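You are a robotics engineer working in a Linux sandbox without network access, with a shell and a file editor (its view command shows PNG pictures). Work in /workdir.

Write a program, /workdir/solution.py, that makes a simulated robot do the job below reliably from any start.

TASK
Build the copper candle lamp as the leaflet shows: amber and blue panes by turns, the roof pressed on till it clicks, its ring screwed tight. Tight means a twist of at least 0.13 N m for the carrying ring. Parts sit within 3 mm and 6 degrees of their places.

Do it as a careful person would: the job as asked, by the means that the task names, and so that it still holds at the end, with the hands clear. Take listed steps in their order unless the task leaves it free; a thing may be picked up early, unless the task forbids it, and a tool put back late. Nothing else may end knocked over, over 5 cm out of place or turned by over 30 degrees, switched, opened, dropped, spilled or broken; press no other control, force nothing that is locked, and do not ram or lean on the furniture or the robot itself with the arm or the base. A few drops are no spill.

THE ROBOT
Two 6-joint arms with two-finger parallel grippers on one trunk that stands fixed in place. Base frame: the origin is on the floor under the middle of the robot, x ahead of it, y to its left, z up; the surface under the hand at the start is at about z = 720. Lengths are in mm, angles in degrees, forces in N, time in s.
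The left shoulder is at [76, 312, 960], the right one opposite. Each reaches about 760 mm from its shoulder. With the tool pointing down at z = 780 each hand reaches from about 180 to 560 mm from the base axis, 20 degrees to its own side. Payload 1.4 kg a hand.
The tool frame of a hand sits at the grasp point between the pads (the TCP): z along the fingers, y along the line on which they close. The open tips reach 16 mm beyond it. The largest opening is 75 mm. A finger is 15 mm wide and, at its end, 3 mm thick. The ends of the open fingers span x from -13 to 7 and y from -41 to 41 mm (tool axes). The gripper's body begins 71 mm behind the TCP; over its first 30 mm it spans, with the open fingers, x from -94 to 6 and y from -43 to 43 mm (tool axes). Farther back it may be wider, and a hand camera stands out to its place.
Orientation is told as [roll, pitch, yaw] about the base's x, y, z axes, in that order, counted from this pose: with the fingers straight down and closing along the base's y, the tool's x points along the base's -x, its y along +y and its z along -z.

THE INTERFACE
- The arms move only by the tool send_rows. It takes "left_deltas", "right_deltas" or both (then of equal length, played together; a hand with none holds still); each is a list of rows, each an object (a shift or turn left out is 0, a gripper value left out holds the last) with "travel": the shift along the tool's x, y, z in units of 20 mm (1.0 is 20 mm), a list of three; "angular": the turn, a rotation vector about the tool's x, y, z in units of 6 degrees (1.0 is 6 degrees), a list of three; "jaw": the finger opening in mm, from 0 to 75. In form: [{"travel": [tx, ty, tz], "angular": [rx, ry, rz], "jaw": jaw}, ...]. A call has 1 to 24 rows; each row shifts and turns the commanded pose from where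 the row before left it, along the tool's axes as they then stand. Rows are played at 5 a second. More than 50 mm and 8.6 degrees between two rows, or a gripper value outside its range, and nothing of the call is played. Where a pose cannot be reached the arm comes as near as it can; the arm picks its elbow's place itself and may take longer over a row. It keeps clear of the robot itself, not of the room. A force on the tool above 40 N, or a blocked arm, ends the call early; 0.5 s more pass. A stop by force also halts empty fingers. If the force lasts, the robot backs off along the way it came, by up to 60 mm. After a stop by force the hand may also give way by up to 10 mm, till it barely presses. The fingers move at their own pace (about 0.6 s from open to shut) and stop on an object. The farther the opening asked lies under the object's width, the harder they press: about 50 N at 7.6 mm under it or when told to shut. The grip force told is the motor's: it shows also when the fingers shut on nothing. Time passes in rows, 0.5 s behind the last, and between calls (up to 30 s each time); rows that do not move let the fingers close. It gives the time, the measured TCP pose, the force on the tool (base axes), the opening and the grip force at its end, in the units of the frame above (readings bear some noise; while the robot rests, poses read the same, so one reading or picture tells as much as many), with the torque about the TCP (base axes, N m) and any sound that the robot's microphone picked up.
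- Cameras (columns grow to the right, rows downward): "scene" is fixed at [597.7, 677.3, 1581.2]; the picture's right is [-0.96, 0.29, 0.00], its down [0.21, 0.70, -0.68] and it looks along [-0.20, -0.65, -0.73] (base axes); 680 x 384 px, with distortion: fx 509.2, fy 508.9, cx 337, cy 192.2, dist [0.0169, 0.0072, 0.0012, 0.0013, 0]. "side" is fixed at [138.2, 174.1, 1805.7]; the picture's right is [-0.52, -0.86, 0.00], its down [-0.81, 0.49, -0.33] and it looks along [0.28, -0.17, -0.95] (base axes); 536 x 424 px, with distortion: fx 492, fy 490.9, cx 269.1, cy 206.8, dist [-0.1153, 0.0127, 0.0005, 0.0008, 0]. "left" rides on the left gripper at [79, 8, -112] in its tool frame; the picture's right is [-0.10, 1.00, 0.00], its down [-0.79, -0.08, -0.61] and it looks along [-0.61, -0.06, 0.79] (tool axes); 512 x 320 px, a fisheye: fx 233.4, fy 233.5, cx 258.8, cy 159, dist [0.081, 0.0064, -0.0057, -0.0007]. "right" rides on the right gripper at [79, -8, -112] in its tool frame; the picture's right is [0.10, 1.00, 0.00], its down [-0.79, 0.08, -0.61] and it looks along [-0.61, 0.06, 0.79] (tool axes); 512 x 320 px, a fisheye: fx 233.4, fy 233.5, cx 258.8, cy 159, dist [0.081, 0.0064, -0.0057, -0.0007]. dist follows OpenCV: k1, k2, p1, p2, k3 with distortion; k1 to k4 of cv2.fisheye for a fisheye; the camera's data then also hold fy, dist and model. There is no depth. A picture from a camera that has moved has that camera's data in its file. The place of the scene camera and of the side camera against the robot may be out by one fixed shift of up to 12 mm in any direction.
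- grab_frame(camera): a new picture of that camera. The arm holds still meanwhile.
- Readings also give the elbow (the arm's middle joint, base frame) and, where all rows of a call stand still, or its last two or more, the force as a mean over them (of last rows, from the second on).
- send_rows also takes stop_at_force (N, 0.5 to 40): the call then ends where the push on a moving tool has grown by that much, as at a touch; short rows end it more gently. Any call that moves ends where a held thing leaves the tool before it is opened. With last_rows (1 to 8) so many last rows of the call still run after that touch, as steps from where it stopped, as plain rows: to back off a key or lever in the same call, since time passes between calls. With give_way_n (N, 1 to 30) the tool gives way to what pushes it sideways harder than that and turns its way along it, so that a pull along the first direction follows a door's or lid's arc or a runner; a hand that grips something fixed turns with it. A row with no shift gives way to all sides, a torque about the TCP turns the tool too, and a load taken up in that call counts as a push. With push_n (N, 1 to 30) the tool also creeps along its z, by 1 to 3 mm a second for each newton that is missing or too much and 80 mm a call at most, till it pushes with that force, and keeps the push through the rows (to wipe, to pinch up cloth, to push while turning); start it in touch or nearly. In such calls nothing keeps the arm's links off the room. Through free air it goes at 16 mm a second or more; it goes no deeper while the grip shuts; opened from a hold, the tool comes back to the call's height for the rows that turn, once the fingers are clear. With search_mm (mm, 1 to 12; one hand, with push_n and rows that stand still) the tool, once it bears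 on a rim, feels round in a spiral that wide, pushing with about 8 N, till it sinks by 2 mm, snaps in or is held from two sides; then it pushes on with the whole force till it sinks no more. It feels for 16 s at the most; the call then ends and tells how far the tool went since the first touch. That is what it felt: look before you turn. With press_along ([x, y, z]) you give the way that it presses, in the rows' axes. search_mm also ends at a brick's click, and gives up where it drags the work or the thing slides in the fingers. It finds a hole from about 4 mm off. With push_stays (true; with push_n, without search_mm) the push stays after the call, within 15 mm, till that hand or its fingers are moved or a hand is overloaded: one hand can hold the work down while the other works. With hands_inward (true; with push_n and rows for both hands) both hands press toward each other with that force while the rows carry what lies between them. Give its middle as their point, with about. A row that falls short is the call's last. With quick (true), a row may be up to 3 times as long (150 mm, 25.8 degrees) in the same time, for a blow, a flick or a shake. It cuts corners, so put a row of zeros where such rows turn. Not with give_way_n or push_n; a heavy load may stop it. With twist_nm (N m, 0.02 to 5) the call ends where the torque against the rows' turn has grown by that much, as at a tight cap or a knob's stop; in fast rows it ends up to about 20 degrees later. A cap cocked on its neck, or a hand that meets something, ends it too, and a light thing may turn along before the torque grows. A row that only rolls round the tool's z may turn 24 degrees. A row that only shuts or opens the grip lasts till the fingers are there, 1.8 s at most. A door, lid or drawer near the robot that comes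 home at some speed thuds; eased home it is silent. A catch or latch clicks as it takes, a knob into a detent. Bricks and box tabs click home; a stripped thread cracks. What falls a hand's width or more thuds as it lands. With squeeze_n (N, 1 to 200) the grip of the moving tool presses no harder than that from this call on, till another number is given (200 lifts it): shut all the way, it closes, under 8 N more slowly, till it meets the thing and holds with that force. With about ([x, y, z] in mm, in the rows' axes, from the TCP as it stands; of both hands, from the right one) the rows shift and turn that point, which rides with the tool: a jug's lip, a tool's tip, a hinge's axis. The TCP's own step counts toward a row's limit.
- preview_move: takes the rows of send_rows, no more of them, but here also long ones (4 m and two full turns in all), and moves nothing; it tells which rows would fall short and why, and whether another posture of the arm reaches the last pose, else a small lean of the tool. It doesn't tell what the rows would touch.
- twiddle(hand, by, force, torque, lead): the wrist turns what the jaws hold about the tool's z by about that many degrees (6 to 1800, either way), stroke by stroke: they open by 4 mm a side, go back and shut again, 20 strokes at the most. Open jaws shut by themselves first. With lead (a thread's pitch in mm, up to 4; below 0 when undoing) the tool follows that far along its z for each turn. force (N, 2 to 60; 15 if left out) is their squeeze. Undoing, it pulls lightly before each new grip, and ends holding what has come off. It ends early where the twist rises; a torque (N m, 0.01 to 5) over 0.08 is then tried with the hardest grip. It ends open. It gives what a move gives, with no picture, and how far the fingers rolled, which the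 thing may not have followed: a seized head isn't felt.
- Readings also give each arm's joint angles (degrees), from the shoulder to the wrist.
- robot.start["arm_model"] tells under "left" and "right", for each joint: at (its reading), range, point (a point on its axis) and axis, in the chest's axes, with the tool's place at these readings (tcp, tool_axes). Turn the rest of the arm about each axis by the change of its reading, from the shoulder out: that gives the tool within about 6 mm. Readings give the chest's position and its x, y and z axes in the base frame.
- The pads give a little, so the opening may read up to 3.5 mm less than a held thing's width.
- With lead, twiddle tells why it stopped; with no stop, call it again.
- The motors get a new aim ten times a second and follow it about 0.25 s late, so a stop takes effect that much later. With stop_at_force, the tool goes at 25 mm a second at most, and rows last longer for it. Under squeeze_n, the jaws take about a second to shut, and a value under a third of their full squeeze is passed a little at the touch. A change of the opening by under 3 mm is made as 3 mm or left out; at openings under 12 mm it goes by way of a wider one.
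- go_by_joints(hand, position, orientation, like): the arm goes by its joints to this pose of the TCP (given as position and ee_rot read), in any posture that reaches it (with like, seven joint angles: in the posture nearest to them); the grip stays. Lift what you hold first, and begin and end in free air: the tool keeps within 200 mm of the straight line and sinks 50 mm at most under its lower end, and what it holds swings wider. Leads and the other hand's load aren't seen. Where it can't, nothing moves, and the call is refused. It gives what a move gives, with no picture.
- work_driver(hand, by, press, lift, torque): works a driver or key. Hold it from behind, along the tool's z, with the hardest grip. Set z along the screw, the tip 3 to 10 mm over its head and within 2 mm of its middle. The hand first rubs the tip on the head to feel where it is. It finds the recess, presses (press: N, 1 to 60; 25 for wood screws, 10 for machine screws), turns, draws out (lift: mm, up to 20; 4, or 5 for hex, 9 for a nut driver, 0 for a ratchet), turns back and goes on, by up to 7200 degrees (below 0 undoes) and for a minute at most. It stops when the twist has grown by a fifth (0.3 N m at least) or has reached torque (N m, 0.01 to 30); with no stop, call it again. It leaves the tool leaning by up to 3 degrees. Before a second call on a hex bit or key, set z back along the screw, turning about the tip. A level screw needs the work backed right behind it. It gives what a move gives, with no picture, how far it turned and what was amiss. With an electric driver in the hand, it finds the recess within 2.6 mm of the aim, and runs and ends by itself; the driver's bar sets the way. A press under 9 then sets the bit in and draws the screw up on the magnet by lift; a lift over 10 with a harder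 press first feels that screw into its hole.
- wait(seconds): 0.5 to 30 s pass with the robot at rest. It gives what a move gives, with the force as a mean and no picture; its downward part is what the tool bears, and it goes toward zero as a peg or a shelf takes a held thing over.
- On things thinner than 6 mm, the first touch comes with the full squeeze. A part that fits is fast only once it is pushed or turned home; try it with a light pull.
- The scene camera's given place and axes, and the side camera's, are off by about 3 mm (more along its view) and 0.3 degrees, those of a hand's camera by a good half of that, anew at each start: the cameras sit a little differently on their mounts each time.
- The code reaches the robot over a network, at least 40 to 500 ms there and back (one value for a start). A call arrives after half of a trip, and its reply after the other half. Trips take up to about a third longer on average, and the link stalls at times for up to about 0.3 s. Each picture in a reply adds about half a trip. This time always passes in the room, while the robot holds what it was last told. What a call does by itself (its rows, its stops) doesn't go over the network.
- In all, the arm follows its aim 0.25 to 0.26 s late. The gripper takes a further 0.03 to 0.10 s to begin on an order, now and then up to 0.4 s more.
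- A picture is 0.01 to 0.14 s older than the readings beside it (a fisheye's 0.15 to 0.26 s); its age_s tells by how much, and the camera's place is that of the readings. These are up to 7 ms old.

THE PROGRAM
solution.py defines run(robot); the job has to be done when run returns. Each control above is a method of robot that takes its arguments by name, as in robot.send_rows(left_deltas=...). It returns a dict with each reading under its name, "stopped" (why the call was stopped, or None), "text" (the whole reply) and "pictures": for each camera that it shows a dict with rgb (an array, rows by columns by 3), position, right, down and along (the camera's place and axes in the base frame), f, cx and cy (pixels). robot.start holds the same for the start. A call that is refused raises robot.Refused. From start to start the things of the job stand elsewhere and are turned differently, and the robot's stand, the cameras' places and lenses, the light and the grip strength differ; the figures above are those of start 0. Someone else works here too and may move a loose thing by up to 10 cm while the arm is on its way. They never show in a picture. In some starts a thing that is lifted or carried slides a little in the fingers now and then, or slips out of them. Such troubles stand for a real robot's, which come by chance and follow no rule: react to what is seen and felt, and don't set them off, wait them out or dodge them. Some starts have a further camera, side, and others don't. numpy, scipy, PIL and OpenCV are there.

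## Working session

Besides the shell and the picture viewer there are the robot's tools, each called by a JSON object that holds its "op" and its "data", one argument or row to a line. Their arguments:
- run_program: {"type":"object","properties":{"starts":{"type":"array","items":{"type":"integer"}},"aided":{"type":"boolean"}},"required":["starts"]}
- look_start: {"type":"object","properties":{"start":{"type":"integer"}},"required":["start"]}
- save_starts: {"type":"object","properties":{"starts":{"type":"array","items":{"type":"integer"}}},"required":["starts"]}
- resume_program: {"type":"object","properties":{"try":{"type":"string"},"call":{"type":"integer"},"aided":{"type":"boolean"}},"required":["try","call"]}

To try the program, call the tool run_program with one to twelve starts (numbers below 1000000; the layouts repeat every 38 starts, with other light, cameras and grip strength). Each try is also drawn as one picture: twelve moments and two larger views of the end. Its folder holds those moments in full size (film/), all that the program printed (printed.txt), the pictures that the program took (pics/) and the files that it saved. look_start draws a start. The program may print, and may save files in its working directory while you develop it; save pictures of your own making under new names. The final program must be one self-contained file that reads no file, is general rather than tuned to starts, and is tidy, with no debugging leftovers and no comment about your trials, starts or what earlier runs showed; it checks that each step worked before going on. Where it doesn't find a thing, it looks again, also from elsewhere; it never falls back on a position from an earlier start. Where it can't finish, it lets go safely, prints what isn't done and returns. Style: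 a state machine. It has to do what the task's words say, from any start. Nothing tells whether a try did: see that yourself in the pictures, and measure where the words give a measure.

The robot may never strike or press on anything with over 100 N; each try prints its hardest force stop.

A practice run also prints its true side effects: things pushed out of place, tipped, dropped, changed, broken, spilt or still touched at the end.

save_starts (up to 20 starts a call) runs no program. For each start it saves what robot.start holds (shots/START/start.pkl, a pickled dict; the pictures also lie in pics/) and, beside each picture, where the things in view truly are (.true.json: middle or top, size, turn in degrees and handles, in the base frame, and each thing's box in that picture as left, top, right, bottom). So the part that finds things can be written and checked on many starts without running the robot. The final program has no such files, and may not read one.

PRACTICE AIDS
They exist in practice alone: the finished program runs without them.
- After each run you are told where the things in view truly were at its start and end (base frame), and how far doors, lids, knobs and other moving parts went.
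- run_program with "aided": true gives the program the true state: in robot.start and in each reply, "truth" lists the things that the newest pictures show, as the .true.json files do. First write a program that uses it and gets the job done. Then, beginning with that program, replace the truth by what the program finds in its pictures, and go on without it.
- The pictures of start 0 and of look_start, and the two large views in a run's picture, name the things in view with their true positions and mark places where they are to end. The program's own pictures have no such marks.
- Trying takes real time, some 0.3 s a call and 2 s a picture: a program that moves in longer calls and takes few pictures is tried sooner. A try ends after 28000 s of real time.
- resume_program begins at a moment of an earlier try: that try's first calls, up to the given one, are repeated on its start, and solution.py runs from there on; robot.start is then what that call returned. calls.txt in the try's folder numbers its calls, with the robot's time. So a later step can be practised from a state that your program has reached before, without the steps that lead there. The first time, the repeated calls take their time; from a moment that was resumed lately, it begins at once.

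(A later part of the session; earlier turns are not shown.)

{"op": "run_program", "data": {
  "starts": [123,124,125,126,127,128,129,130,131,132,133,134]
}}

```text
start 123: the program ran to its end; ended at 829 s after 576 calls; force stops 0; side effects: none; picture: runs/053_start123/film.png
truly, at the start (base frame, mm): copper frame middle [491.0, 27.0, 780.0], turned 49.0 degrees; candle holder middle [448.0, -167.0, 743.0], turned -89.0 degrees; short candle middle [324.0, 113.0, 750.0], turned 92.0 degrees; amber pane middle [494.0, 362.0, 777.0], turned -106.0 degrees; blue pane middle [470.0, 279.0, 777.0], turned -106.0 degrees; amber pane middle [519.0, 266.0, 777.0], turned -106.0 degrees; blue pane middle [542.0, 348.0, 777.0], turned -106.0 degrees; amber pane middle [590.0, 335.0, 777.0], turned -106.0 degrees; blue pane middle [567.0, 252.0, 777.0], turned -106.0 degrees; copper roof middle [575.0, -180.0, 765.0], turned -90.0 degrees; carrying ring middle [379.0, -215.0, 728.0], turned -80.0 degrees; button peg middle [440.0, 540.0, 748.0], turned 180.0 degrees; button peg middle [490.0, 540.0, 748.0], turned 180.0 degrees; cedar rail middle [545.0, 540.0, 801.0], turned -90.0 degrees; drilled stile middle [390.0, 800.0, 738.0], turned -90.0 degrees; rail rack middle [525.0, 540.0, 733.0], turned -90.0 degrees
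truly, at the end (base frame, mm): copper frame middle [397.0, 70.0, 780.0], turned 38.0 degrees; candle holder middle [398.0, 70.0, 756.0], turned -65.0 degrees; short candle middle [398.0, 71.0, 791.0], turned 43.0 degrees; amber pane middle [417.0, 120.0, 789.0], turned 158.0 degrees; blue pane middle [377.0, 19.0, 789.0], turned 158.0 degrees; amber pane middle [344.0, 62.0, 789.0], turned -82.0 degrees; blue pane middle [363.0, 112.0, 789.0], turned -142.0 degrees; amber pane middle [430.0, 27.0, 789.0], turned -142.0 degrees; blue pane middle [451.0, 78.0, 789.0], turned -82.0 degrees; copper roof middle [397.0, 70.0, 877.0], turned -22.0 degrees; carrying ring middle [397.0, 70.0, 940.0], turned -22.0 degrees; button peg middle [440.0, 540.0, 748.0], turned 180.0 degrees; button peg middle [490.0, 540.0, 748.0], turned 180.0 degrees; cedar rail middle [545.0, 540.0, 801.0], turned -90.0 degrees; pane rack middle [530.0, 307.0, 732.0], turned -106.0 degrees; rail rack middle [525.0, 540.0, 733.0], turned -90.0 degrees
Setback: the candle is not where it was
Setback: the candle is not where it was
The lamp is built.

start 124: the program ran to its end; ended at 878 s after 517 calls; force stops 0; side effects: none; picture: runs/053_start124/film.png
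truly, at the start (base frame, mm): copper frame middle [406.0, -14.0, 780.0], turned 167.0 degrees; candle holder middle [524.0, -201.0, 743.0], turned 63.0 degrees; short candle middle [358.0, 107.0, 750.0], turned -81.0 degrees; amber pane middle [414.0, 255.0, 777.0], turned -57.0 degrees; blue pane middle [461.0, 183.0, 777.0], turned -57.0 degrees; amber pane middle [503.0, 211.0, 777.0], turned -57.0 degrees; blue pane middle [455.0, 283.0, 777.0], turned -57.0 degrees; amber pane middle [497.0, 310.0, 777.0], turned -57.0 degrees; blue pane middle [544.0, 238.0, 777.0], turned -57.0 degrees; copper roof middle [499.0, -353.0, 765.0], turned -88.0 degrees; carrying ring middle [425.0, -208.0, 728.0], turned 168.0 degrees; button peg middle [390.0, 490.0, 748.0], turned 180.0 degrees; button peg middle [440.0, 490.0, 748.0], turned 180.0 degrees; cedar rail middle [495.0, 490.0, 801.0], turned -90.0 degrees; rail rack middle [475.0, 490.0, 733.0], turned -90.0 degrees; drilled stile middle [340.0, 750.0, 738.0], turned -90.0 degrees
truly, at the end (base frame, mm): copper frame middle [414.0, -15.0, 780.0], turned 151.0 degrees; candle holder middle [414.0, -15.0, 756.0], turned 55.0 degrees; short candle middle [414.0, -14.0, 791.0], turned -106.0 degrees; amber pane middle [360.0, -17.0, 789.0], turned -88.0 degrees; blue pane middle [386.0, 31.0, 789.0], turned -148.0 degrees; amber pane middle [442.0, -61.0, 789.0], turned -148.0 degrees; blue pane middle [388.0, -63.0, 789.0], turned 152.0 degrees; amber pane middle [440.0, 33.0, 789.0], turned 151.0 degrees; blue pane middle [468.0, -13.0, 789.0], turned -88.0 degrees; copper roof middle [414.0, -15.0, 877.0], turned -89.0 degrees; carrying ring middle [414.0, -15.0, 940.0], turned 161.0 degrees; button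 peg middle [390.0, 490.0, 748.0], turned 180.0 degrees; cedar rail middle [495.0, 490.0, 801.0], turned -90.0 degrees; button peg middle [440.0, 490.0, 748.0], turned 180.0 degrees; rail rack middle [475.0, 490.0, 733.0], turned -90.0 degrees; cedar rail middle [555.0, 490.0, 801.0], turned -90.0 degrees
The lamp is built.

start 125: the program ran to its end; ended at 1051 s after 573 calls; force stops 0; side effects: none; picture: runs/053_start125/film.png
truly, at the start (base frame, mm): copper frame middle [523.0, -32.0, 780.0], turned -91.0 degrees; candle holder middle [440.0, -233.0, 743.0], turned -12.0 degrees; short candle middle [382.0, -74.0, 750.0], turned -43.0 degrees; amber pane middle [469.0, 207.0, 777.0], turned -77.0 degrees; blue pane middle [488.0, 123.0, 777.0], turned -77.0 degrees; amber pane middle [537.0, 134.0, 777.0], turned -77.0 degrees; blue pane middle [518.0, 218.0, 777.0], turned -77.0 degrees; amber pane middle [567.0, 229.0, 777.0], turned -77.0 degrees; blue pane middle [586.0, 145.0, 777.0], turned -77.0 degrees; copper roof middle [625.0, -280.0, 765.0], turned -90.0 degrees; carrying ring middle [403.0, -161.0, 728.0], turned -174.0 degrees; button peg middle [490.0, 440.0, 748.0], turned 180.0 degrees; drilled stile middle [440.0, 700.0, 738.0], turned -90.0 degrees; button peg middle [540.0, 440.0, 748.0], turned 180.0 degrees; cedar rail middle [595.0, 440.0, 801.0], turned -90.0 degrees; plain stile middle [515.0, 700.0, 738.0], turned -90.0 degrees
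truly, at the end (base frame, mm): copper frame middle [434.0, -7.0, 780.0], turned -88.0 degrees; candle holder middle [434.0, -7.0, 756.0], turned 32.0 degrees; short candle middle [434.0, -7.0, 791.0], turned -18.0 degrees; amber pane middle [459.0, 40.0, 789.0], turned 153.0 degrees; blue pane middle [404.0, 38.0, 789.0], turned -148.0 degrees; amber pane middle [463.0, -53.0, 789.0], turned -148.0 degrees; blue pane middle [487.0, -5.0, 789.0], turned -88.0 degrees; amber pane middle [380.0, -10.0, 789.0], turned -87.0 degrees; blue pane middle [409.0, -55.0, 789.0], turned 153.0 degrees; copper roof middle [434.0, -7.0, 877.0], turned -87.0 degrees; carrying ring middle [434.0, -7.0, 940.0], turned 153.0 degrees; button peg middle [490.0, 440.0, 748.0], turned 180.0 degrees; button peg middle [540.0, 440.0, 748.0], turned 180.0 degrees; cedar rail middle [595.0, 440.0, 801.0], turned -90.0 degrees; rail rack middle [575.0, 440.0, 733.0], turned -90.0 degrees; pane rack middle [528.0, 176.0, 732.0], turned -77.0 degrees
Setback: the amber pane 3 does not show as it was held
The lamp is built.

start 126: the program ran to its end; ended at 827 s after 552 calls; force stops 0; side effects: none; picture: runs/053_start126/film.png
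truly, at the start (base frame, mm): copper frame middle [364.0, 62.0, 780.0], turned 24.0 degrees; candle holder middle [247.0, 263.0, 743.0], turned 94.0 degrees; short candle middle [216.0, 70.0, 750.0], turned 133.0 degrees; amber pane middle [335.0, 329.0, 777.0], turned -91.0 degrees; blue pane middle [334.0, 243.0, 777.0], turned -91.0 degrees; amber pane middle [384.0, 242.0, 777.0], turned -91.0 degrees; blue pane middle [385.0, 328.0, 777.0], turned -91.0 degrees; amber pane middle [435.0, 328.0, 777.0], turned -91.0 degrees; blue pane middle [434.0, 242.0, 777.0], turned -91.0 degrees; copper roof middle [451.0, -133.0, 765.0], turned 177.0 degrees; carrying ring middle [349.0, -257.0, 728.0], turned -149.0 degrees; pane rack middle [384.0, 285.0, 732.0], turned -91.0 degrees; cedar rail middle [445.0, 540.0, 801.0], turned -90.0 degrees; button peg middle [340.0, 540.0, 748.0], turned 180.0 degrees; button peg middle [390.0, 540.0, 748.0], turned 180.0 degrees; cedar rail middle [505.0, 540.0, 801.0], turned -90.0 degrees
truly, at the end (base frame, mm): copper frame middle [370.0, 62.0, 780.0], turned 10.0 degrees; candle holder middle [370.0, 62.0, 756.0], turned 103.0 degrees; short candle middle [370.0, 62.0, 791.0], turned 115.0 degrees; amber pane middle [421.0, 44.0, 789.0], turned -110.0 degrees; blue pane middle [412.0, 97.0, 789.0], turned -50.0 degrees; amber pane middle [360.0, 116.0, 789.0], turned -170.0 degrees; blue pane middle [380.0, 9.0, 789.0], turned -170.0 degrees; amber pane middle [328.0, 28.0, 789.0], turned 130.0 degrees; blue pane middle [320.0, 81.0, 789.0], turned -110.0 degrees; copper roof middle [370.0, 62.0, 877.0], turned -170.0 degrees; carrying ring middle [370.0, 62.0, 940.0], turned 149.0 degrees; cedar rail middle [445.0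, 540.0, 801.0], turned -90.0 degrees; pane rack middle [384.0, 285.0, 732.0], turned -91.0 degrees; button peg middle [340.0, 540.0, 748.0], turned 180.0 degrees; button peg middle [390.0, 540.0, 748.0], turned 180.0 degrees; cedar rail middle [505.0, 540.0, 801.0], turned -90.0 degrees
Setback: the roof is not where it was
The lamp is built.

start 127: the program ran to its end; ended at 1130 s after 750 calls; force stops 0; side effects: none; picture: runs/053_start127/film.png
truly, at the start (base frame, mm): copper frame middle [322.0, -3.0, 780.0], turned -118.0 degrees; candle holder middle [399.0, -228.0, 743.0], turned 95.0 degrees; short candle middle [410.0, 147.0, 750.0], turned -34.0 degrees; amber pane middle [429.0, 335.0, 777.0], turned -101.0 degrees; blue pane middle [413.0, 251.0, 777.0], turned -101.0 degrees; amber pane middle [462.0, 242.0, 777.0], turned -101.0 degrees; blue pane middle [478.0, 326.0, 777.0], turned -101.0 degrees; amber pane middle [527.0, 317.0, 777.0], turned -101.0 degrees; blue pane middle [511.0, 232.0, 777.0], turned -101.0 degrees; copper roof middle [527.0, -86.0, 765.0], turned -94.0 degrees; carrying ring middle [385.0, -146.0, 728.0], turned -77.0 degrees; button peg middle [390.0, 640.0, 748.0], turned 180.0 degrees; button peg middle [440.0, 640.0, 748.0], turned 180.0 degrees; cedar rail middle [495.0, 640.0, 801.0], turned -90.0 degrees; rail rack middle [475.0, 640.0, 733.0], turned -90.0 degrees; cedar rail middle [555.0, 640.0, 801.0], turned -90.0 degrees
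truly, at the end (base frame, mm): copper frame middle [331.0, -6.0, 780.0], turned -154.0 degrees; candle holder middle [331.0, -6.0, 756.0], turned 121.0 degrees; short candle middle [331.0, -7.0, 791.0], turned -78.0 degrees; amber pane middle [361.0, 39.0, 789.0], turned 146.0 degrees; blue pane middle [301.0, -52.0, 789.0], turned 146.0 degrees; amber pane middle [277.0, -3.0, 789.0], turned -94.0 degrees; blue pane middle [307.0, 42.0, 789.0], turned -154.0 degrees; amber pane middle [355.0, -55.0, 789.0], turned -154.0 degrees; blue pane middle [385.0, -10.0, 789.0], turned -94.0 degrees; copper roof middle [331.0, -6.0, 877.0], turned -94.0 degrees; carrying ring middle [331.0, -6.0, 940.0], turned -44.0 degrees; pane rack middle [470.0, 284.0, 732.0], turned -101.0 degrees; button peg middle [390.0, 640.0, 748.0], turned 180.0 degrees; cedar rail middle [495.0, 640.0, 801.0], turned -90.0 degrees; button peg middle [440.0, 640.0, 748.0], turned 180.0 degrees; cedar rail middle [555.0, 640.0, 801.0], turned -90.0 degrees
Setback: the left arm was stopped on its way
Setback: the left arm was stopped on its way
Setback: the left arm was stopped on its way
Setback: the left arm was stopped on its way
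Setback: the left arm was stopped on its way
Setback: the left arm was stopped on its way
Setback: the ring is not where it was
The lamp is built.

start 128: the program ran to its end; ended at 894 s after 636 calls; force stops 0; side effects: none; picture: runs/053_start128/film.png
truly, at the start (base frame, mm): copper frame middle [481.0, 19.0, 780.0], turned -93.0 degrees; candle holder middle [603.0, -29.0, 743.0], turned -63.0 degrees; short candle middle [347.0, -34.0, 750.0], turned -76.0 degrees; amber pane middle [460.0, 316.0, 777.0], turned -82.0 degrees; blue pane middle [472.0, 231.0, 777.0], turned -82.0 degrees; amber pane middle [521.0, 237.0, 777.0], turned -82.0 degrees; blue pane middle [509.0, 323.0, 777.0], turned -82.0 degrees; amber pane middle [559.0, 329.0, 777.0], turned -82.0 degrees; blue pane middle [571.0, 244.0, 777.0], turned -82.0 degrees; copper roof middle [543.0, -229.0, 765.0], turned -90.0 degrees; carrying ring middle [380.0, -198.0, 728.0], turned -36.0 degrees; button peg middle [440.0, 540.0, 748.0], turned 180.0 degrees; button peg middle [490.0, 540.0, 748.0], turned 180.0 degrees; cedar rail middle [545.0, 540.0, 801.0], turned -90.0 degrees; rail rack middle [525.0, 540.0, 733.0], turned -90.0 degrees; drilled stile middle [390.0, 800.0, 738.0], turned -90.0 degrees
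truly, at the end (base frame, mm): copper frame middle [389.0, 67.0, 780.0], turned -91.0 degrees; candle holder middle [389.0, 66.0, 756.0], turned -17.0 degrees; short candle middle [389.0, 66.0, 791.0], turned 37.0 degrees; amber pane middle [417.0, 113.0, 789.0], turned 149.0 degrees; blue pane middle [363.0, 113.0, 789.0], turned -151.0 degrees; amber pane middle [335.0, 67.0, 789.0], turned -91.0 degrees; blue pane middle [361.0, 20.0, 789.0], turned 149.0 degrees; amber pane middle [416.0, 19.0, 789.0], turned -151.0 degrees; blue pane middle [443.0, 65.0, 789.0], turned -91.0 degrees; copper roof middle [389.0, 67.0, 877.0], turned -31.0 degrees; carrying ring middle [389.0, 67.0, 940.0], turned -31.0 degrees; button peg middle [440.0, 540.0, 748.0], turned 180.0 degrees; pane rack middle [515.0, 280.0, 732.0], turned -82.0 degrees; button peg middle [490.0, 540.0, 748.0], turned 180.0 degrees; cedar rail middle [545.0, 540.0, 801.0], turned -90.0 degrees; rail rack middle [525.0, 540.0, 733.0], turned -90.0 degrees
Setback: the candle is not where it was
Setback: the candle is not where it was
The lamp is built.

start 129: the program ran to its end; ended at 1022 s after 558 calls; force stops 0; side effects: none; picture: runs/053_start129/film.png
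truly, at the start (base frame, mm): copper frame middle [505.0, 19.0, 780.0], turned 94.0 degrees; candle holder middle [386.0, -43.0, 743.0], turned -11.0 degrees; short candle middle [398.0, 111.0, 750.0], turned 97.0 degrees; amber pane middle [434.0, 282.0, 777.0], turned -91.0 degrees; blue pane middle [432.0, 196.0, 777.0], turned -91.0 degrees; amber pane middle [482.0, 195.0, 777.0], turned -91.0 degrees; blue pane middle [484.0, 281.0, 777.0], turned -91.0 degrees; amber pane middle [534.0, 280.0, 777.0], turned -91.0 degrees; blue pane middle [532.0, 194.0, 777.0], turned -91.0 degrees; copper roof middle [510.0, -282.0, 765.0], turned -72.0 degrees; carrying ring middle [506.0, -136.0, 728.0], turned -27.0 degrees; pane rack middle [483.0, 238.0, 732.0], turned -91.0 degrees; button peg middle [490.0, 490.0, 748.0], turned 180.0 degrees; button peg middle [540.0, 490.0, 748.0], turned 180.0 degrees; cedar rail middle [595.0, 490.0, 801.0], turned -90.0 degrees; rail rack middle [575.0, 490.0, 733.0], turned -90.0 degrees
truly, at the end (base frame, mm): copper frame middle [441.0, 43.0, 780.0], turned 98.0 degrees; candle holder middle [441.0, 43.0, 756.0], turned -17.0 degrees; short candle middle [441.0, 43.0, 791.0], turned 82.0 degrees; amber pane middle [387.0, 36.0, 789.0], turned -82.0 degrees; blue pane middle [407.0, 86.0, 789.0], turned -142.0 degrees; amber pane middle [473.0, 1.0, 789.0], turned -142.0 degrees; blue pane middle [420.0, -7.0, 789.0], turned 158.0 degrees; amber pane middle [461.0, 93.0, 789.0], turned 158.0 degrees; blue pane middle [494.0, 50.0, 789.0], turned -82.0 degrees; copper roof middle [441.0, 43.0, 877.0], turned -22.0 degrees; carrying ring middle [441.0, 43.0, 940.0], turned -77.0 degrees; button peg middle [490.0,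 490.0, 748.0], turned 180.0 degrees; pane rack middle [483.0, 238.0, 732.0], turned -91.0 degrees; button peg middle [540.0, 490.0, 748.0], turned 180.0 degrees; cedar rail middle [595.0, 490.0, 801.0], turned -90.0 degrees; rail rack middle [575.0, 490.0, 733.0], turned -90.0 degrees
The lamp is built.

start 130: the program ran to its end; ended at 1165 s after 580 calls; force stops 0; side effects: none; picture: runs/053_start130/film.png
truly, at the start (base frame, mm): copper frame middle [379.0, 42.0, 780.0], turned -91.0 degrees; candle holder middle [546.0, -21.0, 743.0], turned 33.0 degrees; short candle middle [332.0, 164.0, 750.0], turned 74.0 degrees; amber pane middle [416.0, 311.0, 777.0], turned -57.0 degrees; blue pane middle [463.0, 239.0, 777.0], turned -57.0 degrees; amber pane middle [505.0, 267.0, 777.0], turned -57.0 degrees; blue pane middle [458.0, 339.0, 777.0], turned -57.0 degrees; amber pane middle [500.0, 366.0, 777.0], turned -57.0 degrees; blue pane middle [547.0, 294.0, 777.0], turned -57.0 degrees; copper roof middle [567.0, -175.0, 765.0], turned -88.0 degrees; carrying ring middle [458.0, -250.0, 728.0], turned 177.0 degrees; button peg middle [440.0, 540.0, 748.0], turned 180.0 degrees; button peg middle [490.0, 540.0, 748.0], turned 180.0 degrees; cedar rail middle [545.0, 540.0, 801.0], turned -90.0 degrees; rail rack middle [525.0, 540.0, 733.0], turned -90.0 degrees; drilled stile middle [390.0, 800.0, 738.0], turned -90.0 degrees
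truly, at the end (base frame, mm): copper frame middle [387.0, 41.0, 780.0], turned -104.0 degrees; candle holder middle [387.0, 41.0, 756.0], turned 56.0 degrees; short candle middle [387.0, 41.0, 791.0], turned 67.0 degrees; amber pane middle [439.0, 27.0, 789.0], turned -104.0 degrees; blue pane middle [402.0, -11.0, 789.0], turned -164.0 degrees; amber pane middle [372.0, 93.0, 789.0], turned -164.0 degrees; blue pane middle [425.0, 80.0, 789.0], turned 136.0 degrees; amber pane middle [350.0, 2.0, 789.0], turned 136.0 degrees; blue pane middle [334.0, 54.0, 789.0], turned -104.0 degrees; copper roof middle [387.0, 41.0, 877.0], turned -44.0 degrees; carrying ring middle [387.0, 41.0, 940.0], turned -25.0 degrees; button peg middle [440.0, 540.0, 748.0], turned 180.0 degrees; pane rack middle [482.0, 303.0, 732.0], turned -57.0 degrees; button peg middle [490.0, 540.0, 748.0], turned 180.0 degrees; cedar rail middle [545.0, 540.0, 801.0], turned -90.0 degrees; rail rack middle [525.0, 540.0, 733.0], turned -90.0 degrees
The lamp is built.

start 131: the program ran to its end; ended at 996 s after 551 calls; force stops 0; side effects: none; picture: runs/053_start131/film.png
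truly, at the start (base frame, mm): copper frame middle [500.0, -23.0, 780.0], turned 113.0 degrees; candle holder middle [641.0, -59.0, 743.0], turned -74.0 degrees; short candle middle [473.0, 148.0, 750.0], turned 14.0 degrees; amber pane middle [463.0, 320.0, 777.0], turned -76.0 degrees; blue pane middle [484.0, 237.0, 777.0], turned -76.0 degrees; amber pane middle [532.0, 249.0, 777.0], turned -76.0 degrees; blue pane middle [511.0, 332.0, 777.0], turned -76.0 degrees; amber pane middle [560.0, 345.0, 777.0], turned -76.0 degrees; blue pane middle [581.0, 261.0, 777.0], turned -76.0 degrees; copper roof middle [527.0, -311.0, 765.0], turned 86.0 degrees; carrying ring middle [432.0, -184.0, 728.0], turned 82.0 degrees; button peg middle [490.0, 540.0, 748.0], turned 180.0 degrees; button peg middle [540.0, 540.0, 748.0], turned 180.0 degrees; cedar rail middle [595.0, 540.0, 801.0], turned -90.0 degrees; rail rack middle [575.0, 540.0, 733.0], turned -90.0 degrees
truly, at the end (base frame, mm): copper frame middle [440.0, 47.0, 780.0], turned 101.0 degrees; candle holder middle [440.0, 46.0, 756.0], turned -113.0 degrees; short candle middle [440.0, 46.0, 791.0], turned -15.0 degrees; amber pane middle [457.0, 98.0, 789.0], turned 161.0 degrees; blue pane middle [404.0, 87.0, 789.0], turned -139.0 degrees; amber pane middle [476.0, 6.0, 789.0], turned -139.0 degrees; blue pane middle [493.0, 57.0, 789.0], turned -79.0 degrees; amber pane middle [387.0, 36.0, 789.0], turned -79.0 degrees; blue pane middle [423.0, -5.0, 789.0], turned 161.0 degrees; copper roof middle [440.0, 47.0, 877.0], turned 101.0 degrees; carrying ring middle [440.0, 47.0, 940.0], turned 162.0 degrees; button peg middle [490.0, 540.0, 748.0], turned 180.0 degrees; pane rack middle [522.0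, 291.0, 732.0], turned -76.0 degrees; button peg middle [540.0, 540.0, 748.0], turned 180.0 degrees; cedar rail middle [595.0, 540.0, 801.0], turned -90.0 degrees; rail rack middle [575.0, 540.0, 733.0], turned -90.0 degrees
The lamp is built.

start 132: the program ran to its end; ended at 954 s after 584 calls; force stops 0; side effects: none; picture: runs/053_start132/film.png
truly, at the start (base frame, mm): copper frame middle [498.0, 35.0, 780.0], turned 1.0 degrees; candle holder middle [389.0, -97.0, 743.0], turned 106.0 degrees; short candle middle [405.0, 244.0, 750.0], turned -30.0 degrees; amber pane middle [457.0, 265.0, 777.0], turned -90.0 degrees; blue pane middle [457.0, 179.0, 777.0], turned -90.0 degrees; amber pane middle [507.0, 179.0, 777.0], turned -90.0 degrees; blue pane middle [507.0, 265.0, 777.0], turned -90.0 degrees; amber pane middle [557.0, 265.0, 777.0], turned -90.0 degrees; blue pane middle [557.0, 179.0, 777.0], turned -90.0 degrees; copper roof middle [509.0, -261.0, 765.0], turned -83.0 degrees; carrying ring middle [351.0, -250.0, 728.0], turned -156.0 degrees; pane rack middle [507.0, 222.0, 732.0], turned -90.0 degrees; button peg middle [390.0, 490.0, 748.0], turned 180.0 degrees; cedar rail middle [495.0, 490.0, 801.0], turned -90.0 degrees; button peg middle [440.0, 490.0, 748.0], turned 180.0 degrees; rail rack middle [475.0, 490.0, 733.0], turned -90.0 degrees
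truly, at the end (base frame, mm): copper frame middle [390.0, 63.0, 780.0], turned -21.0 degrees; candle holder middle [390.0, 63.0, 756.0], turned 104.0 degrees; short candle middle [390.0, 63.0, 791.0], turned -80.0 degrees; amber pane middle [371.0, 12.0, 789.0], turned 159.0 degrees; blue pane middle [409.0, 113.0, 789.0], turned 159.0 degrees; amber pane middle [356.0, 104.0, 789.0], turned -141.0 degrees; blue pane middle [336.0, 54.0, 789.0], turned -81.0 degrees; amber pane middle [443.0, 72.0, 789.0], turned -81.0 degrees; blue pane middle [424.0, 21.0, 789.0], turned -141.0 degrees; copper roof middle [390.0, 63.0, 877.0], turned -81.0 degrees; carrying ring middle [390.0, 63.0, 940.0], turned 159.0 degrees; button peg middle [390.0, 490.0, 748.0], turned 180.0 degrees; cedar rail middle [495.0, 490.0, 801.0], turned -90.0 degrees; button peg middle [440.0, 490.0, 748.0], turned 180.0 degrees; rail rack middle [475.0, 490.0, 733.0], turned -90.0 degrees; cedar rail middle [555.0, 490.0, 801.0], turned -90.0 degrees
Setback: the amber pane 2 has slipped out of the fingers
The lamp is built.

start 133: the program ran to its end; ended at 878 s after 549 calls; force stops 0; side effects: none; picture: runs/053_start133/film.png
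truly, at the start (base frame, mm): copper frame middle [567.0, -7.0, 780.0], turned 129.0 degrees; candle holder middle [425.0, -82.0, 743.0], turned -75.0 degrees; short candle middle [407.0, 198.0, 750.0], turned 17.0 degrees; amber pane middle [487.0, 281.0, 777.0], turned -57.0 degrees; blue pane middle [534.0, 209.0, 777.0], turned -57.0 degrees; amber pane middle [576.0, 236.0, 777.0], turned -57.0 degrees; blue pane middle [529.0, 308.0, 777.0], turned -57.0 degrees; amber pane middle [571.0, 335.0, 777.0], turned -57.0 degrees; blue pane middle [618.0, 263.0, 777.0], turned -57.0 degrees; copper roof middle [596.0, -256.0, 765.0], turned 96.0 degrees; carrying ring middle [420.0, -302.0, 728.0], turned -77.0 degrees; button peg middle [490.0, 540.0, 748.0], turned 180.0 degrees; button peg middle [540.0, 540.0, 748.0], turned 180.0 degrees; cedar rail middle [595.0, 540.0, 801.0], turned -90.0 degrees; drilled stile middle [440.0, 800.0, 738.0], turned -90.0 degrees; rail rack middle [575.0, 540.0, 733.0], turned -90.0 degrees
truly, at the end (base frame, mm): copper frame middle [443.0, 58.0, 780.0], turned 104.0 degrees; candle holder middle [443.0, 58.0, 756.0], turned -77.0 degrees; short candle middle [443.0, 58.0, 791.0], turned -18.0 degrees; amber pane middle [428.0, 6.0, 789.0], turned 164.0 degrees; blue pane middle [458.0, 110.0, 789.0], turned 164.0 degrees; amber pane middle [405.0, 97.0, 789.0], turned -136.0 degrees; blue pane middle [391.0, 45.0, 789.0], turned -76.0 degrees; amber pane middle [496.0, 71.0, 789.0], turned -76.0 degrees; blue pane middle [481.0, 19.0, 789.0], turned -136.0 degrees; copper roof middle [443.0, 58.0, 877.0], turned 104.0 degrees; carrying ring middle [443.0, 58.0, 940.0], turned -24.0 degrees; button peg middle [490.0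, 540.0, 748.0], turned 180.0 degrees; pane rack middle [552.0, 272.0, 732.0], turned -57.0 degrees; button peg middle [540.0, 540.0, 748.0], turned 180.0 degrees; cedar rail middle [595.0, 540.0, 801.0], turned -90.0 degrees; rail rack middle [575.0, 540.0, 733.0], turned -90.0 degrees
The lamp is built.

start 134: the program ran to its end; ended at 797 s after 540 calls; force stops 0; side effects: none; picture: runs/053_start134/film.png
truly, at the start (base frame, mm): copper frame middle [516.0, 0.0, 780.0], turned -86.0 degrees; candle holder middle [354.0, -42.0, 743.0], turned -175.0 degrees; short candle middle [407.0, -22.0, 750.0], turned 139.0 degrees; amber pane middle [407.0, 283.0, 777.0], turned -80.0 degrees; blue pane middle [422.0, 198.0, 777.0], turned -80.0 degrees; amber pane middle [471.0, 207.0, 777.0], turned -80.0 degrees; blue pane middle [456.0, 292.0, 777.0], turned -80.0 degrees; amber pane middle [505.0, 301.0, 777.0], turned -80.0 degrees; blue pane middle [520.0, 216.0, 777.0], turned -80.0 degrees; copper roof middle [616.0, -252.0, 765.0], turned -52.0 degrees; carrying ring middle [427.0, -261.0, 728.0], turned -138.0 degrees; button peg middle [440.0, 490.0, 748.0], turned 180.0 degrees; button peg middle [490.0, 490.0, 748.0], turned 180.0 degrees; cedar rail middle [545.0, 490.0, 801.0], turned -90.0 degrees; rail rack middle [525.0, 490.0, 733.0], turned -90.0 degrees; drilled stile middle [390.0, 750.0, 738.0], turned -90.0 degrees
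truly, at the end (base frame, mm): copper frame middle [395.0, 52.0, 780.0], turned -91.0 degrees; candle holder middle [395.0, 52.0, 756.0], turned -171.0 degrees; short candle middle [395.0, 52.0, 791.0], turned 103.0 degrees; amber pane middle [341.0, 53.0, 789.0], turned -91.0 degrees; blue pane middle [369.0, 99.0, 789.0], turned -151.0 degrees; amber pane middle [421.0, 5.0, 789.0], turned -151.0 degrees; blue pane middle [367.0, 5.0, 789.0], turned 149.0 degrees; amber pane middle [423.0, 98.0, 789.0], turned 149.0 degrees; blue pane middle [449.0, 51.0, 789.0], turned -91.0 degrees; copper roof middle [395.0, 52.0, 877.0], turned -31.0 degrees; carrying ring middle [395.0, 52.0, 940.0], turned -31.0 degrees; button peg middle [440.0, 490.0, 748.0], turned 180.0 degrees; button peg middle [490.0, 490.0, 748.0], turned 180.0 degrees; cedar rail middle [545.0, 490.0, 801.0], turned -90.0 degrees; pane rack middle [463.0, 250.0, 732.0], turned -80.0 degrees; rail rack middle [525.0, 490.0, 733.0], turned -90.0 degrees
The lamp is built.
```

```bash
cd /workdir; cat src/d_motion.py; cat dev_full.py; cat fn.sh
```

```text
# ---------------------------------------------------------------- keeping clear

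FINGER_EDGE = [(16, -8), (8, -15), (0, -22), (-10, -30), (-20, -40), (-30, -52), (-40, -70), (-50, -94)]
FINGER = np.array([(x, y, z) for z, back in FINGER_EDGE for y in (0, 3 + 0.28 * (16 - z))
                   for x in np.linspace(back, 6, int((6 - back) / 11) + 2)])
HAND_BODY = np.vstack([np.c_[lattice(np.linspace(-78, -10, 4), np.linspace(-30, 30, 4), (-80,)), np.full(16, 18)],
                       [(-44, 0, -115, 32), (-44, 0, -145, 32), (10, 0, -110, 22), (45, 0, -115, 22),
                        (80, -10, -120, 24), (80, 10, -120, 24)]])
PAD, TIP = np.array([-3.0, 0.0, 7.0]), np.array([-1.0, 0.0, 16.0])
OPEN = 75.0
TRAIL = 2.0
WRIST_GUARD = 27.0
TRUNK = [block((-500, 160), (-450, 450), (850, 895)), block((-500, 130), (-450, 450), (0, 895))]
BODY_GUARD = [block((-500, 176), (-450, 450), (850, 900))] + [cylinder(70, 900, 1040, x, y) for x, y, _ in SHOULDER.values()]


def hand_spheres(tool, opening, load=None):
    """Centres and radii of spheres that cover a hand and its load."""
    finger = FINGER + [0, opening / 2, 0]
    bare = np.vstack([finger, finger * [1, -1, 1]] + ([apply(load.place, load.shape.hull)] if load else []))
    return apply(tool, np.vstack([HAND_BODY[:, :3], bare])), np.r_[HAND_BODY[:, 3], np.zeros(len(bare))]


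def spheres_apart(one, other):
    """The gap between two sets of spheres; all but the fingers are to keep some room to spare."""
    sizes = one[1][:, None] + other[1]
    return (cdist(one[0], other[0]) - sizes - 12 * (sizes > 0)).min()


def solids_gauge(groups):
    """A function that gives each point's distance to the nearest of some (pose, solids) groups."""
    frames = np.array([inverse(where) for where, solids in groups for _ in solids])
    solids = np.vstack([solids for _, solids in groups])
    turns, shifts = frames[:, :3, :3].transpose(0, 2, 1), frames[:, None, :3, 3]
    return lambda points: solid_distances(points @ turns + shifts, solids).min(0)


def settled(shape, where):
    """The nearest pose in which a shape rests on the table."""
    rests = [rest @ turn(z=yaw) for rest, _ in shape.rests for yaw in (0, 180)]
    rest = max(rests, key=lambda rest: rest[2, :3] @ where[2, :3])
    turned = (where @ inverse(rest))[:2, :2]
    level = turn(z=np.degrees(np.arctan2(turned[1, 0] - turned[0, 1], turned.trace()))) @ rest
    return shift(*(apply(where, shape.centre) - apply(level, shape.centre))[:2], TABLE) @ level


class Thing:
    """A shape at a place, which counts from the thing that it sits in, if any."""

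    def __init__(self, shape, place, parent=None):
        self.shape, self.place, self.parent = shape, place, parent

    @property
    def pose(self):
        return self.parent.pose @ self.place if self.parent else self.place

    @pose.setter
    def pose(self, where):
        self.place = inverse(self.parent.pose) @ where if self.parent else where

    @property
    def centre(self):
        return apply(self.pose, self.shape.centre)

    @property
    def askew(self):
        """A pane that stands in no slot may have come to rest in any way."""
        return self.shape in PANE.values() and self.parent is None

    @property
    def lying(self):
        return tilt(self.pose) > 20


class Room:
    """What is known to stand on the table, and the bounds of the space that is known to be free."""

    def __init__(self):
        self.things, self.missing = {}, set()
        self.right, self.left, self.front, self.back = -305.0, 400.0, 360.0, 560.0
        self.top = TABLE + POST_TOP + 10

    def add(self, name, thing):
        """Records a thing; the table is free round it."""
        self.things[name], outline = thing, apply(thing.pose, thing.shape.hull)
        self.right = min(self.right, thing.centre[1] - 85, outline[:, 1].min() - 15)
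        self.left = max(self.left, outline[:, 1].max() + 80)
        self.back = max(self.back, outline[:, 0].max())

    def gauge(self, ignore=()):
        """A function that gives each point's distances to the nearest bound and to the nearest thing."""
        sides = [block((170, 2000), (-2000, self.right), (0, 2000)), block((180, 2000), (self.left, 2000), (0, TABLE + 160))]
        table = [] if "table" in ignore else [block((170, 2000), (-2000, 2000), (0, self.top))]
        leaflet = shift(self.back, 0, TABLE) @ turn(y=33), [block((0, 500), (-2000, 2000), (-50, 340))]
        things = [(thing.pose, thing.shape.solids) for name, thing in self.things.items() if name not in ignore]
        gauges = solids_gauge([(np.eye(4), sides + table), leaflet]), solids_gauge([(np.eye(4), TRUNK), *things])
        return lambda points: np.array([distances(points) for distances in gauges])


class Arm:
    """One arm, commanded in calibrated poses.

    The first joint has play: play is how far its motor stands ahead of the arm, lead how far it is aimed ahead.
    mishaps are the poses at which something went wrong lately.
    """

    def __init__(self, job, side):
        self.job, self.side = job, side
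        self.held = self.held_name = self.held_width = None
        self.play = self.lead = 0.0
        self.aim_joints, self.mishaps = self.joints, []

    def reading(self, name):
        return self.job.reply[f"{self.side}_{name}"]

    @property
    def joints(self):
        joints = solve_joints(self.side, read_pose(self.job.reply, self.side))
        joints[0] -= self.play
        return joints

    @property
    def pose(self):
        return self.job.calibration.tool(self.side, self.joints)

    @property
    def aim(self):
        return self.job.calibration.tool(self.side, self.aim_joints)

    @property
    def other(self):
        return self.job.arms["left" if self.side == "right" else "right"]

    def joints_for(self, tool):
        return self.job.calibration.joints_for(self.side, tool)

    def margin(self, *tools):
        return min(joint_margin(self.joints_for(tool)) for tool in tools)

    def spheres(self, joints, opening, load=None):
        """Centres and radii of spheres that cover the arm, its hand and the load."""
        links, tool = arm_chain(self.side, joints + self.job.calibration.errors(self.side)[:6] + sag(joints))
        links = np.vstack([np.linspace(links[0], links[1], 5)[2:], np.linspace(links[1], links[2], 8)[1:], links[3:]])
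        centres, radii = hand_spheres(tool, opening, load)
        return np.vstack([links, centres]), np.r_[np.full(len(links), 34.0), radii]

    def gauge(self, opening=None, load=None, ignore=(), alone=False):
        """A function that gives the free space to the bounds, the things and the robot at given joint angles.

        Alone, the other arm is parked.
        The robot keeps its wrists well apart and its hands off its body, so these count with more room.
        """
        opening = self.reading("opening") if opening is None else opening
        distances, guard, other = self.job.room.gauge(ignore), solids_gauge([(np.eye(4), BODY_GUARD)]), self.other
        centres, radii = other.spheres(other.joints_for(other.parking) if alone else other.joints, OPEN, other.held)
        keep = (radii > 0) | (np.arange(len(radii)) % 5 == 0)
        centres, radii = centres[keep], radii[keep]
        hand, hand_sizes = hand_spheres(np.eye(4), opening)

        def free_space(joints):
            points, sizes = self.spheres(joints, opening, load)
            to_arm = cdist(points, centres) - radii - sizes[:, None] - 15
            to_wrists = to_arm - WRIST_GUARD * (radii > 30) - WRIST_GUARD * (sizes > 30)[:, None]
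            to_body = guard(apply(forward(self.side, joints), hand)) - hand_sizes
            return np.r_[(distances(points) - sizes).min(1), min(to_arm.min(), max(min(to_wrists.min(), to_body.min()), 0))]
        return free_space

    def shuns(self, tool):
        """How near a pose is to that of a mishap, from 0 to 1."""
        return max((ramp(sum(gap(tool, mishap)), 45, 15) for mishap in self.mishaps), default=0)

    # -- moving

    def resume(self):
        """Lets the next move count from where the arm is instead of where it was aimed."""
        self.aim_joints, self.lead = self.joints, self.play

    def follow(self, path, **options):
        """Plays a list of joint angles, one row each; returns why it stopped, if it did."""
        for first in range(0, len(path), 24):
            motors = [self.aim_joints + np.eye(6)[0] * self.lead]
            for joints in path[first:first + 24]:
                if abs(joints[0] - self.aim_joints[0]) > 0.01:
                    self.lead = np.copysign(HEADING_PLAY, joints[0] - self.aim_joints[0])
                self.aim_joints = joints
                motors.append(joints + np.eye(6)[0] * self.lead)
            tools = [forward(self.side, joints) for joints in motors]
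            steps = [inverse(a) @ b for a, b in zip(tools, tools[1:])]
            rows = [{"travel": list(step[:3, 3] / 20), "angular": list(turn_vector(step) / 6)} for step in steps]
            stopped = self.send(rows, [joints[0] for joints in motors], **options)
            if stopped:
                return stopped
        return None

    def send(self, rows, headings=(), **options):
        heading, self.play = self.joints[0], 0.0
        self.job.reply = self.job.robot.send_rows(**{self.side + "_deltas": rows}, **options)
        self.job.sounds.update(re.findall("[a-z]+", self.job.reply.get("heard") or ""))
        stopped = self.job.reply["stopped"] or next((key for key in self.job.reply if "out of reach" in key), None)
        motor = self.joints[0]
        for passed in [] if stopped else [each for each in headings if abs(each - motor) > 0.5]:
            heading = np.clip(heading, passed - HEADING_PLAY, passed + HEADING_PLAY)
        self.play = np.clip(motor - heading, -HEADING_PLAY, HEADING_PLAY)
        if stopped:
            self.resume()
            self.other.resume()
        self.check_hold()
        return stopped

    def glide(self, *goals, speed=60.0, spin=25.0, rest=0, **options):
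        """Moves on straight lines from the last aim through the goals."""
        path, last = [], self.aim
        for goal in goals:
            length, angle = gap(last, goal)
            count = int(np.ceil(max(5 * length / speed, 5 * angle / spin, 1)))
            path += [self.joints_for(between(last, goal, (k + 1) / count)) for k in range(count)]
            last = goal
        if min(joint_margin(joints) for joints in path) < min(0, joint_margin(self.aim_joints)) - 1.5:
            raise Trouble(f"the {self.side} arm can't reach along its line")
        return self.follow(path + path[-1:] * rest, **options)

    def stretch(self, a, b, step, angle):
        """Joint angles from a to b, with the hand's points at most a step apart."""
        ends = [forward(self.side, a + share * (b - a)) for share in np.linspace(0, 1, 7)]
        length, turned = np.max([gap(p, q) for p, q in zip(ends, ends[1:])], axis=0) * 6.3
        count = int(np.ceil(max(length / step, turned / angle, 1)))
        return [a + (b - a) * (k + 1) / count for k in range(count)]

    def route(self, goal, free_space, wanted):
        """Corner points (joint angles) of a free way to the goal: straight, or up and over; None if there is none."""
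        start, end = self.joints, self.joints_for(goal)
        ends = [(forward(self.side, joints), free_space(joints) - 1.5) for joints in (start, end)]
        shunned, verdicts = max(0.3, self.shuns(self.pose), self.shuns(goal)) + 0.1, {}

        def free(joints):
            tool = forward(self.side, joints)
            needed = np.min([room + 0.1 * max(sum(gap(tool, at)) - 15, 0) for at, room in ends], axis=0)
            return np.all(free_space(joints) >= np.minimum(needed, wanted)) and self.shuns(tool) < shunned

        def passable(a, b):
            key = (tuple(a), tuple(b))
            if key not in verdicts:
                steps = self.stretch(a, b, 10, 4)
                verdicts[key] = all(free(joints) for joints in steps[::4] + steps)
            return verdicts[key]

        def corners(joints):
            tool = forward(self.side, joints)
            inward = unit((SHOULDER[self.side] - tool[:3, 3]) * [1, 1, 0])
            moves = [up * UP + back * inward + aside * np.cross(UP, inward) for up in (30, 70, 120, 180, 240)
                     for back in (0, 40, 90, 150) for aside in (0, -70, 70)]
            found = [solve_joints(self.side, shift(*move) @ tool) for move in moves]
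            return [joints] + [each for each in found if joint_margin(each) > 1.5]

        def length(way):
            return sum(np.linalg.norm((b - a) * [1, 1, 1, 0.5, 0.5, 0.3]) + 3 * np.any(a != b) for a, b in zip(way, way[1:]))

        if passable(start, end):
            return [start, end]
        ways = sorted(([start, a, b, end] for a in corners(start) for b in corners(end)), key=length)
        neutral = np.array([-25.0 * np.sign(SHOULDER[self.side][1]), 0, 85, 70, 0, 0])
        ways = ways[:600] + [[start, a, neutral, b, end] for _, a, b, _ in ways[:600]]
        for way in ways:
            legs = list(zip(way, way[1:]))
            if all(passable(a, b) for a, b in legs[:1] + legs[:0:-1]):
                return way
        return None

    def travel(self, *goals):
        """Goes to the first of some poses to which there is a free way."""
        free_space = self.gauge(load=self.held)
        way = next(filter(None, (self.route(goal, free_space, wanted) for wanted in (22, 10) for goal in goals)), None)
        if way is None:
            raise Trouble(f"the {self.side} arm finds no free way")
        step, angle = (22, 6) if self.held else (32, 7.5)
        path = [joints for a, b in zip(way, way[1:]) for joints in self.stretch(a, b, step, angle)]
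        self.resume()
        if self.follow(path + path[-1:]):
            raise Trouble(f"the {self.side} arm was stopped on its way")

    @property
    def parking(self):
        """Where the hand is out of the other's way, as far out as the room allows."""
        at = np.array([290, 370 if self.side == "left" else max(self.job.room.right + 80, -350), 1030])
        return tool_pose(at, bearing(at - SHOULDER[self.side]), 10)

    @property
    def parked(self):
        return gap(self.pose, self.parking)[0] < 25

    def park(self):
        if not self.parked:
            self.travel(self.parking)

    def press(self, force, rows=2, **options):
        """Pushes straight down; with search_mm it feels round for the way in."""
        self.send([{}] * rows, push_n=force, press_along=list(-self.pose[2, :3]), **options)
        self.resume()

    def lift_off(self, height=25):
        """Rises from what the hand has pressed on; only in free air does it show where the arm is aimed."""
        self.glide(shift(z=height) @ self.aim, rest=1)
        self.resume()

    def nudge(self, move, speed=45.0):
        """Makes a move (base frame); a short one counts from the aim, which friction holds a little off the hand."""
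        short = max(gap(move @ self.pose, self.pose)[0], gap(self.aim, self.pose)[0]) < 10
        goal = between(self.aim, move @ self.aim, 0.7) if short else shift(z=-TRAIL) @ move @ self.pose
        if self.glide(goal, speed=speed, rest=2):
            raise Trouble(f"the {self.side} arm was stopped")

    def twist(self, axis, angle, step, **options):
        """Turns clockwise about an upright axis while pressing lightly down; tells how far it went."""
        self.resume()
        start = self.pose
        path = [self.joints_for(turn_about(axis, (0, 0, -each)) @ start) for each in np.arange(step, angle + 0.1, step)]
        self.follow(path, push_n=4, press_along=list(-start[2, :3]), **options)
        self.resume()
        return -turn_vector(self.pose @ inverse(start))[2]

    # -- gripping

    def jaws(self, opening, squeeze=200):
        self.send([{"jaw": float(opening)}], squeeze_n=squeeze)
        return self.reading("opening")

    def close_on(self, handling):
        """Shuts the fingers; tells whether they stopped at the part's width."""
        return -min(5, handling.width / 2) < self.jaws(0, handling.squeeze) - handling.width < 3

    def hold(self, name, where):
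        """Records a part as held; the fingers have brought its axis to their middle."""
        place = inverse(self.pose) @ where
        on_axis = apply(place, apply(inverse(place), PAD) * UP)
        self.held = Thing(SHAPES[name], shift(y=-on_axis[1]) @ place, self)
        self.held_name, self.held_width = name, self.reading("opening")

    def release(self, by=10):
        self.held = self.held_name = None
        self.jaws(min(self.reading("opening") + by, OPEN))
        self.resume()

    def check_hold(self):
        """Notices a part that has left the fingers, and records it as missing below the hand."""
        if self.held and self.reading("opening") < max(self.held_width - 6, self.held_width / 2):
            name, room = self.held_name, self.job.room
            room.things[name] = Thing(self.held.shape, settled(self.held.shape, self.held.pose))
            room.missing.add(name)
            self.held = self.held_name = None
            raise Trouble(f"the {name} has slipped out of the fingers")

    # -- looking

    def look(self):
        picture = self.job.robot.grab_frame(camera=self.side)["pictures"][self.side]
        return View(self.side, picture, self.job.calibration, self.play)

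    @property
    def eye(self):
        """The camera's place in the tool's frame."""
        return self.job.calibration.mount(self.side)[:3, 3]

    def viewpoints(self, target, distance, leans=(0, 10, 20, 30, 40), asides=(0,)):
        """Free poses from which the camera sees a point past the fingertips, in the picture's middle or aside."""
        free_space, line = self.gauge(load=self.held), bearing(target - SHOULDER[self.side])
        tools = [tool_pose(target, line + yaw, lean) @ shift(*-self.eye - distance * unit(np.array([-0.35, aside, 0.937])))
                 for yaw, lean, aside in itertools.product(range(-90, 91, 15), leans, asides)]
        return [tool for tool in tools
                if self.margin(tool) > 3 and free_space(self.joints_for(tool)).min() > 20 and not self.shuns(tool)]


import sys; sys.path.insert(0,'/workdir')
from proxy import *
def run(robot): guarded(robot,lambda p: Job(p).run())
r(){ awk -F'[][]' -v a=$2 -v b=$3 '$2>=a && $2<=b' /workdir/runs/$1/log.txt | grep -E "${4:-.}" | cut -c1-${5:-200}; }
```

View /workdir/runs/053_start127/film.png

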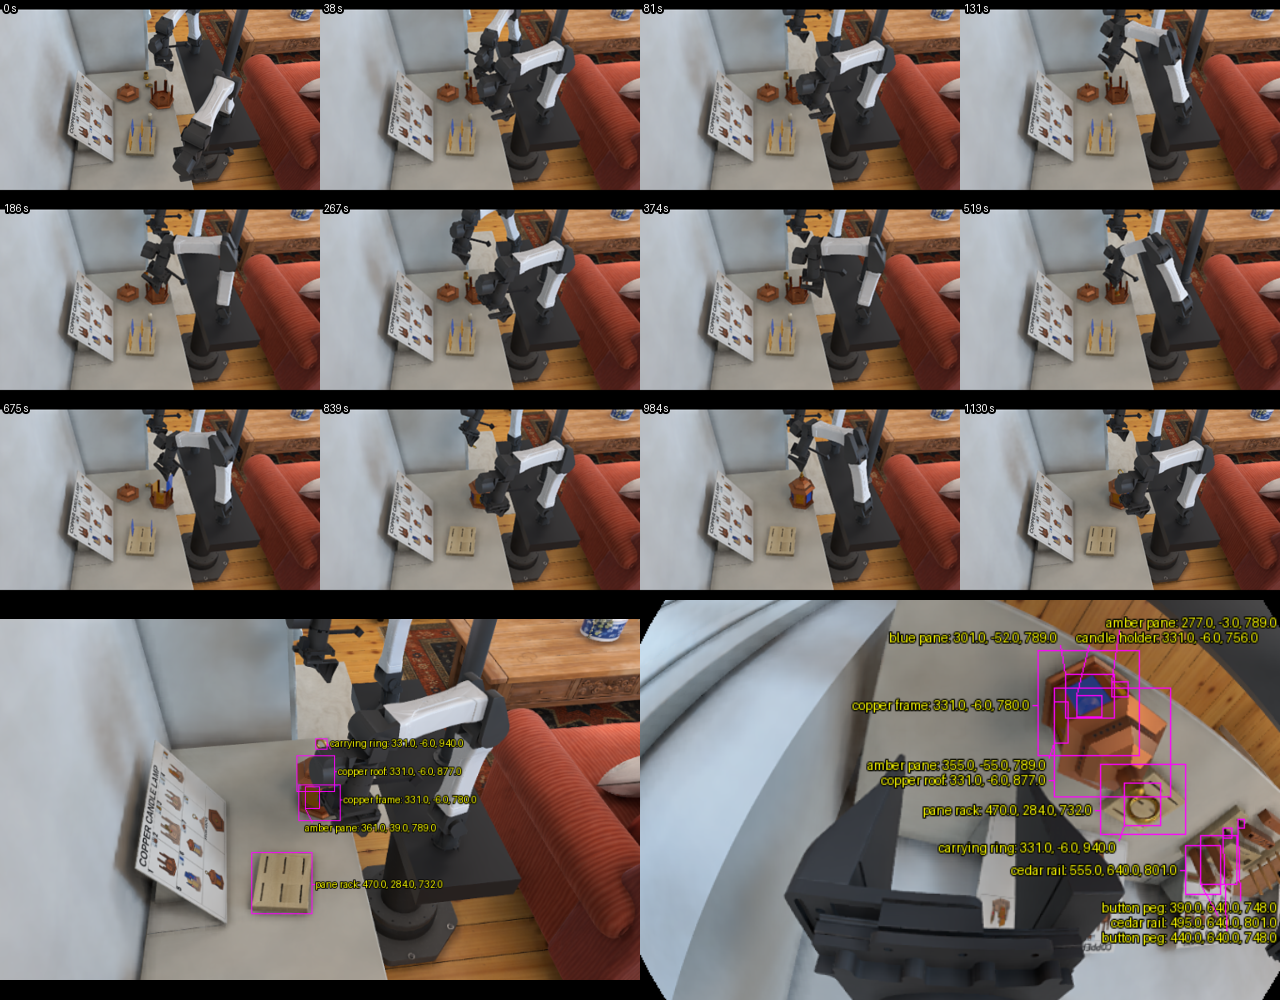

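```bash
cd /workdir; cp dev_full.py solution.py
```

```text
(no output)
```

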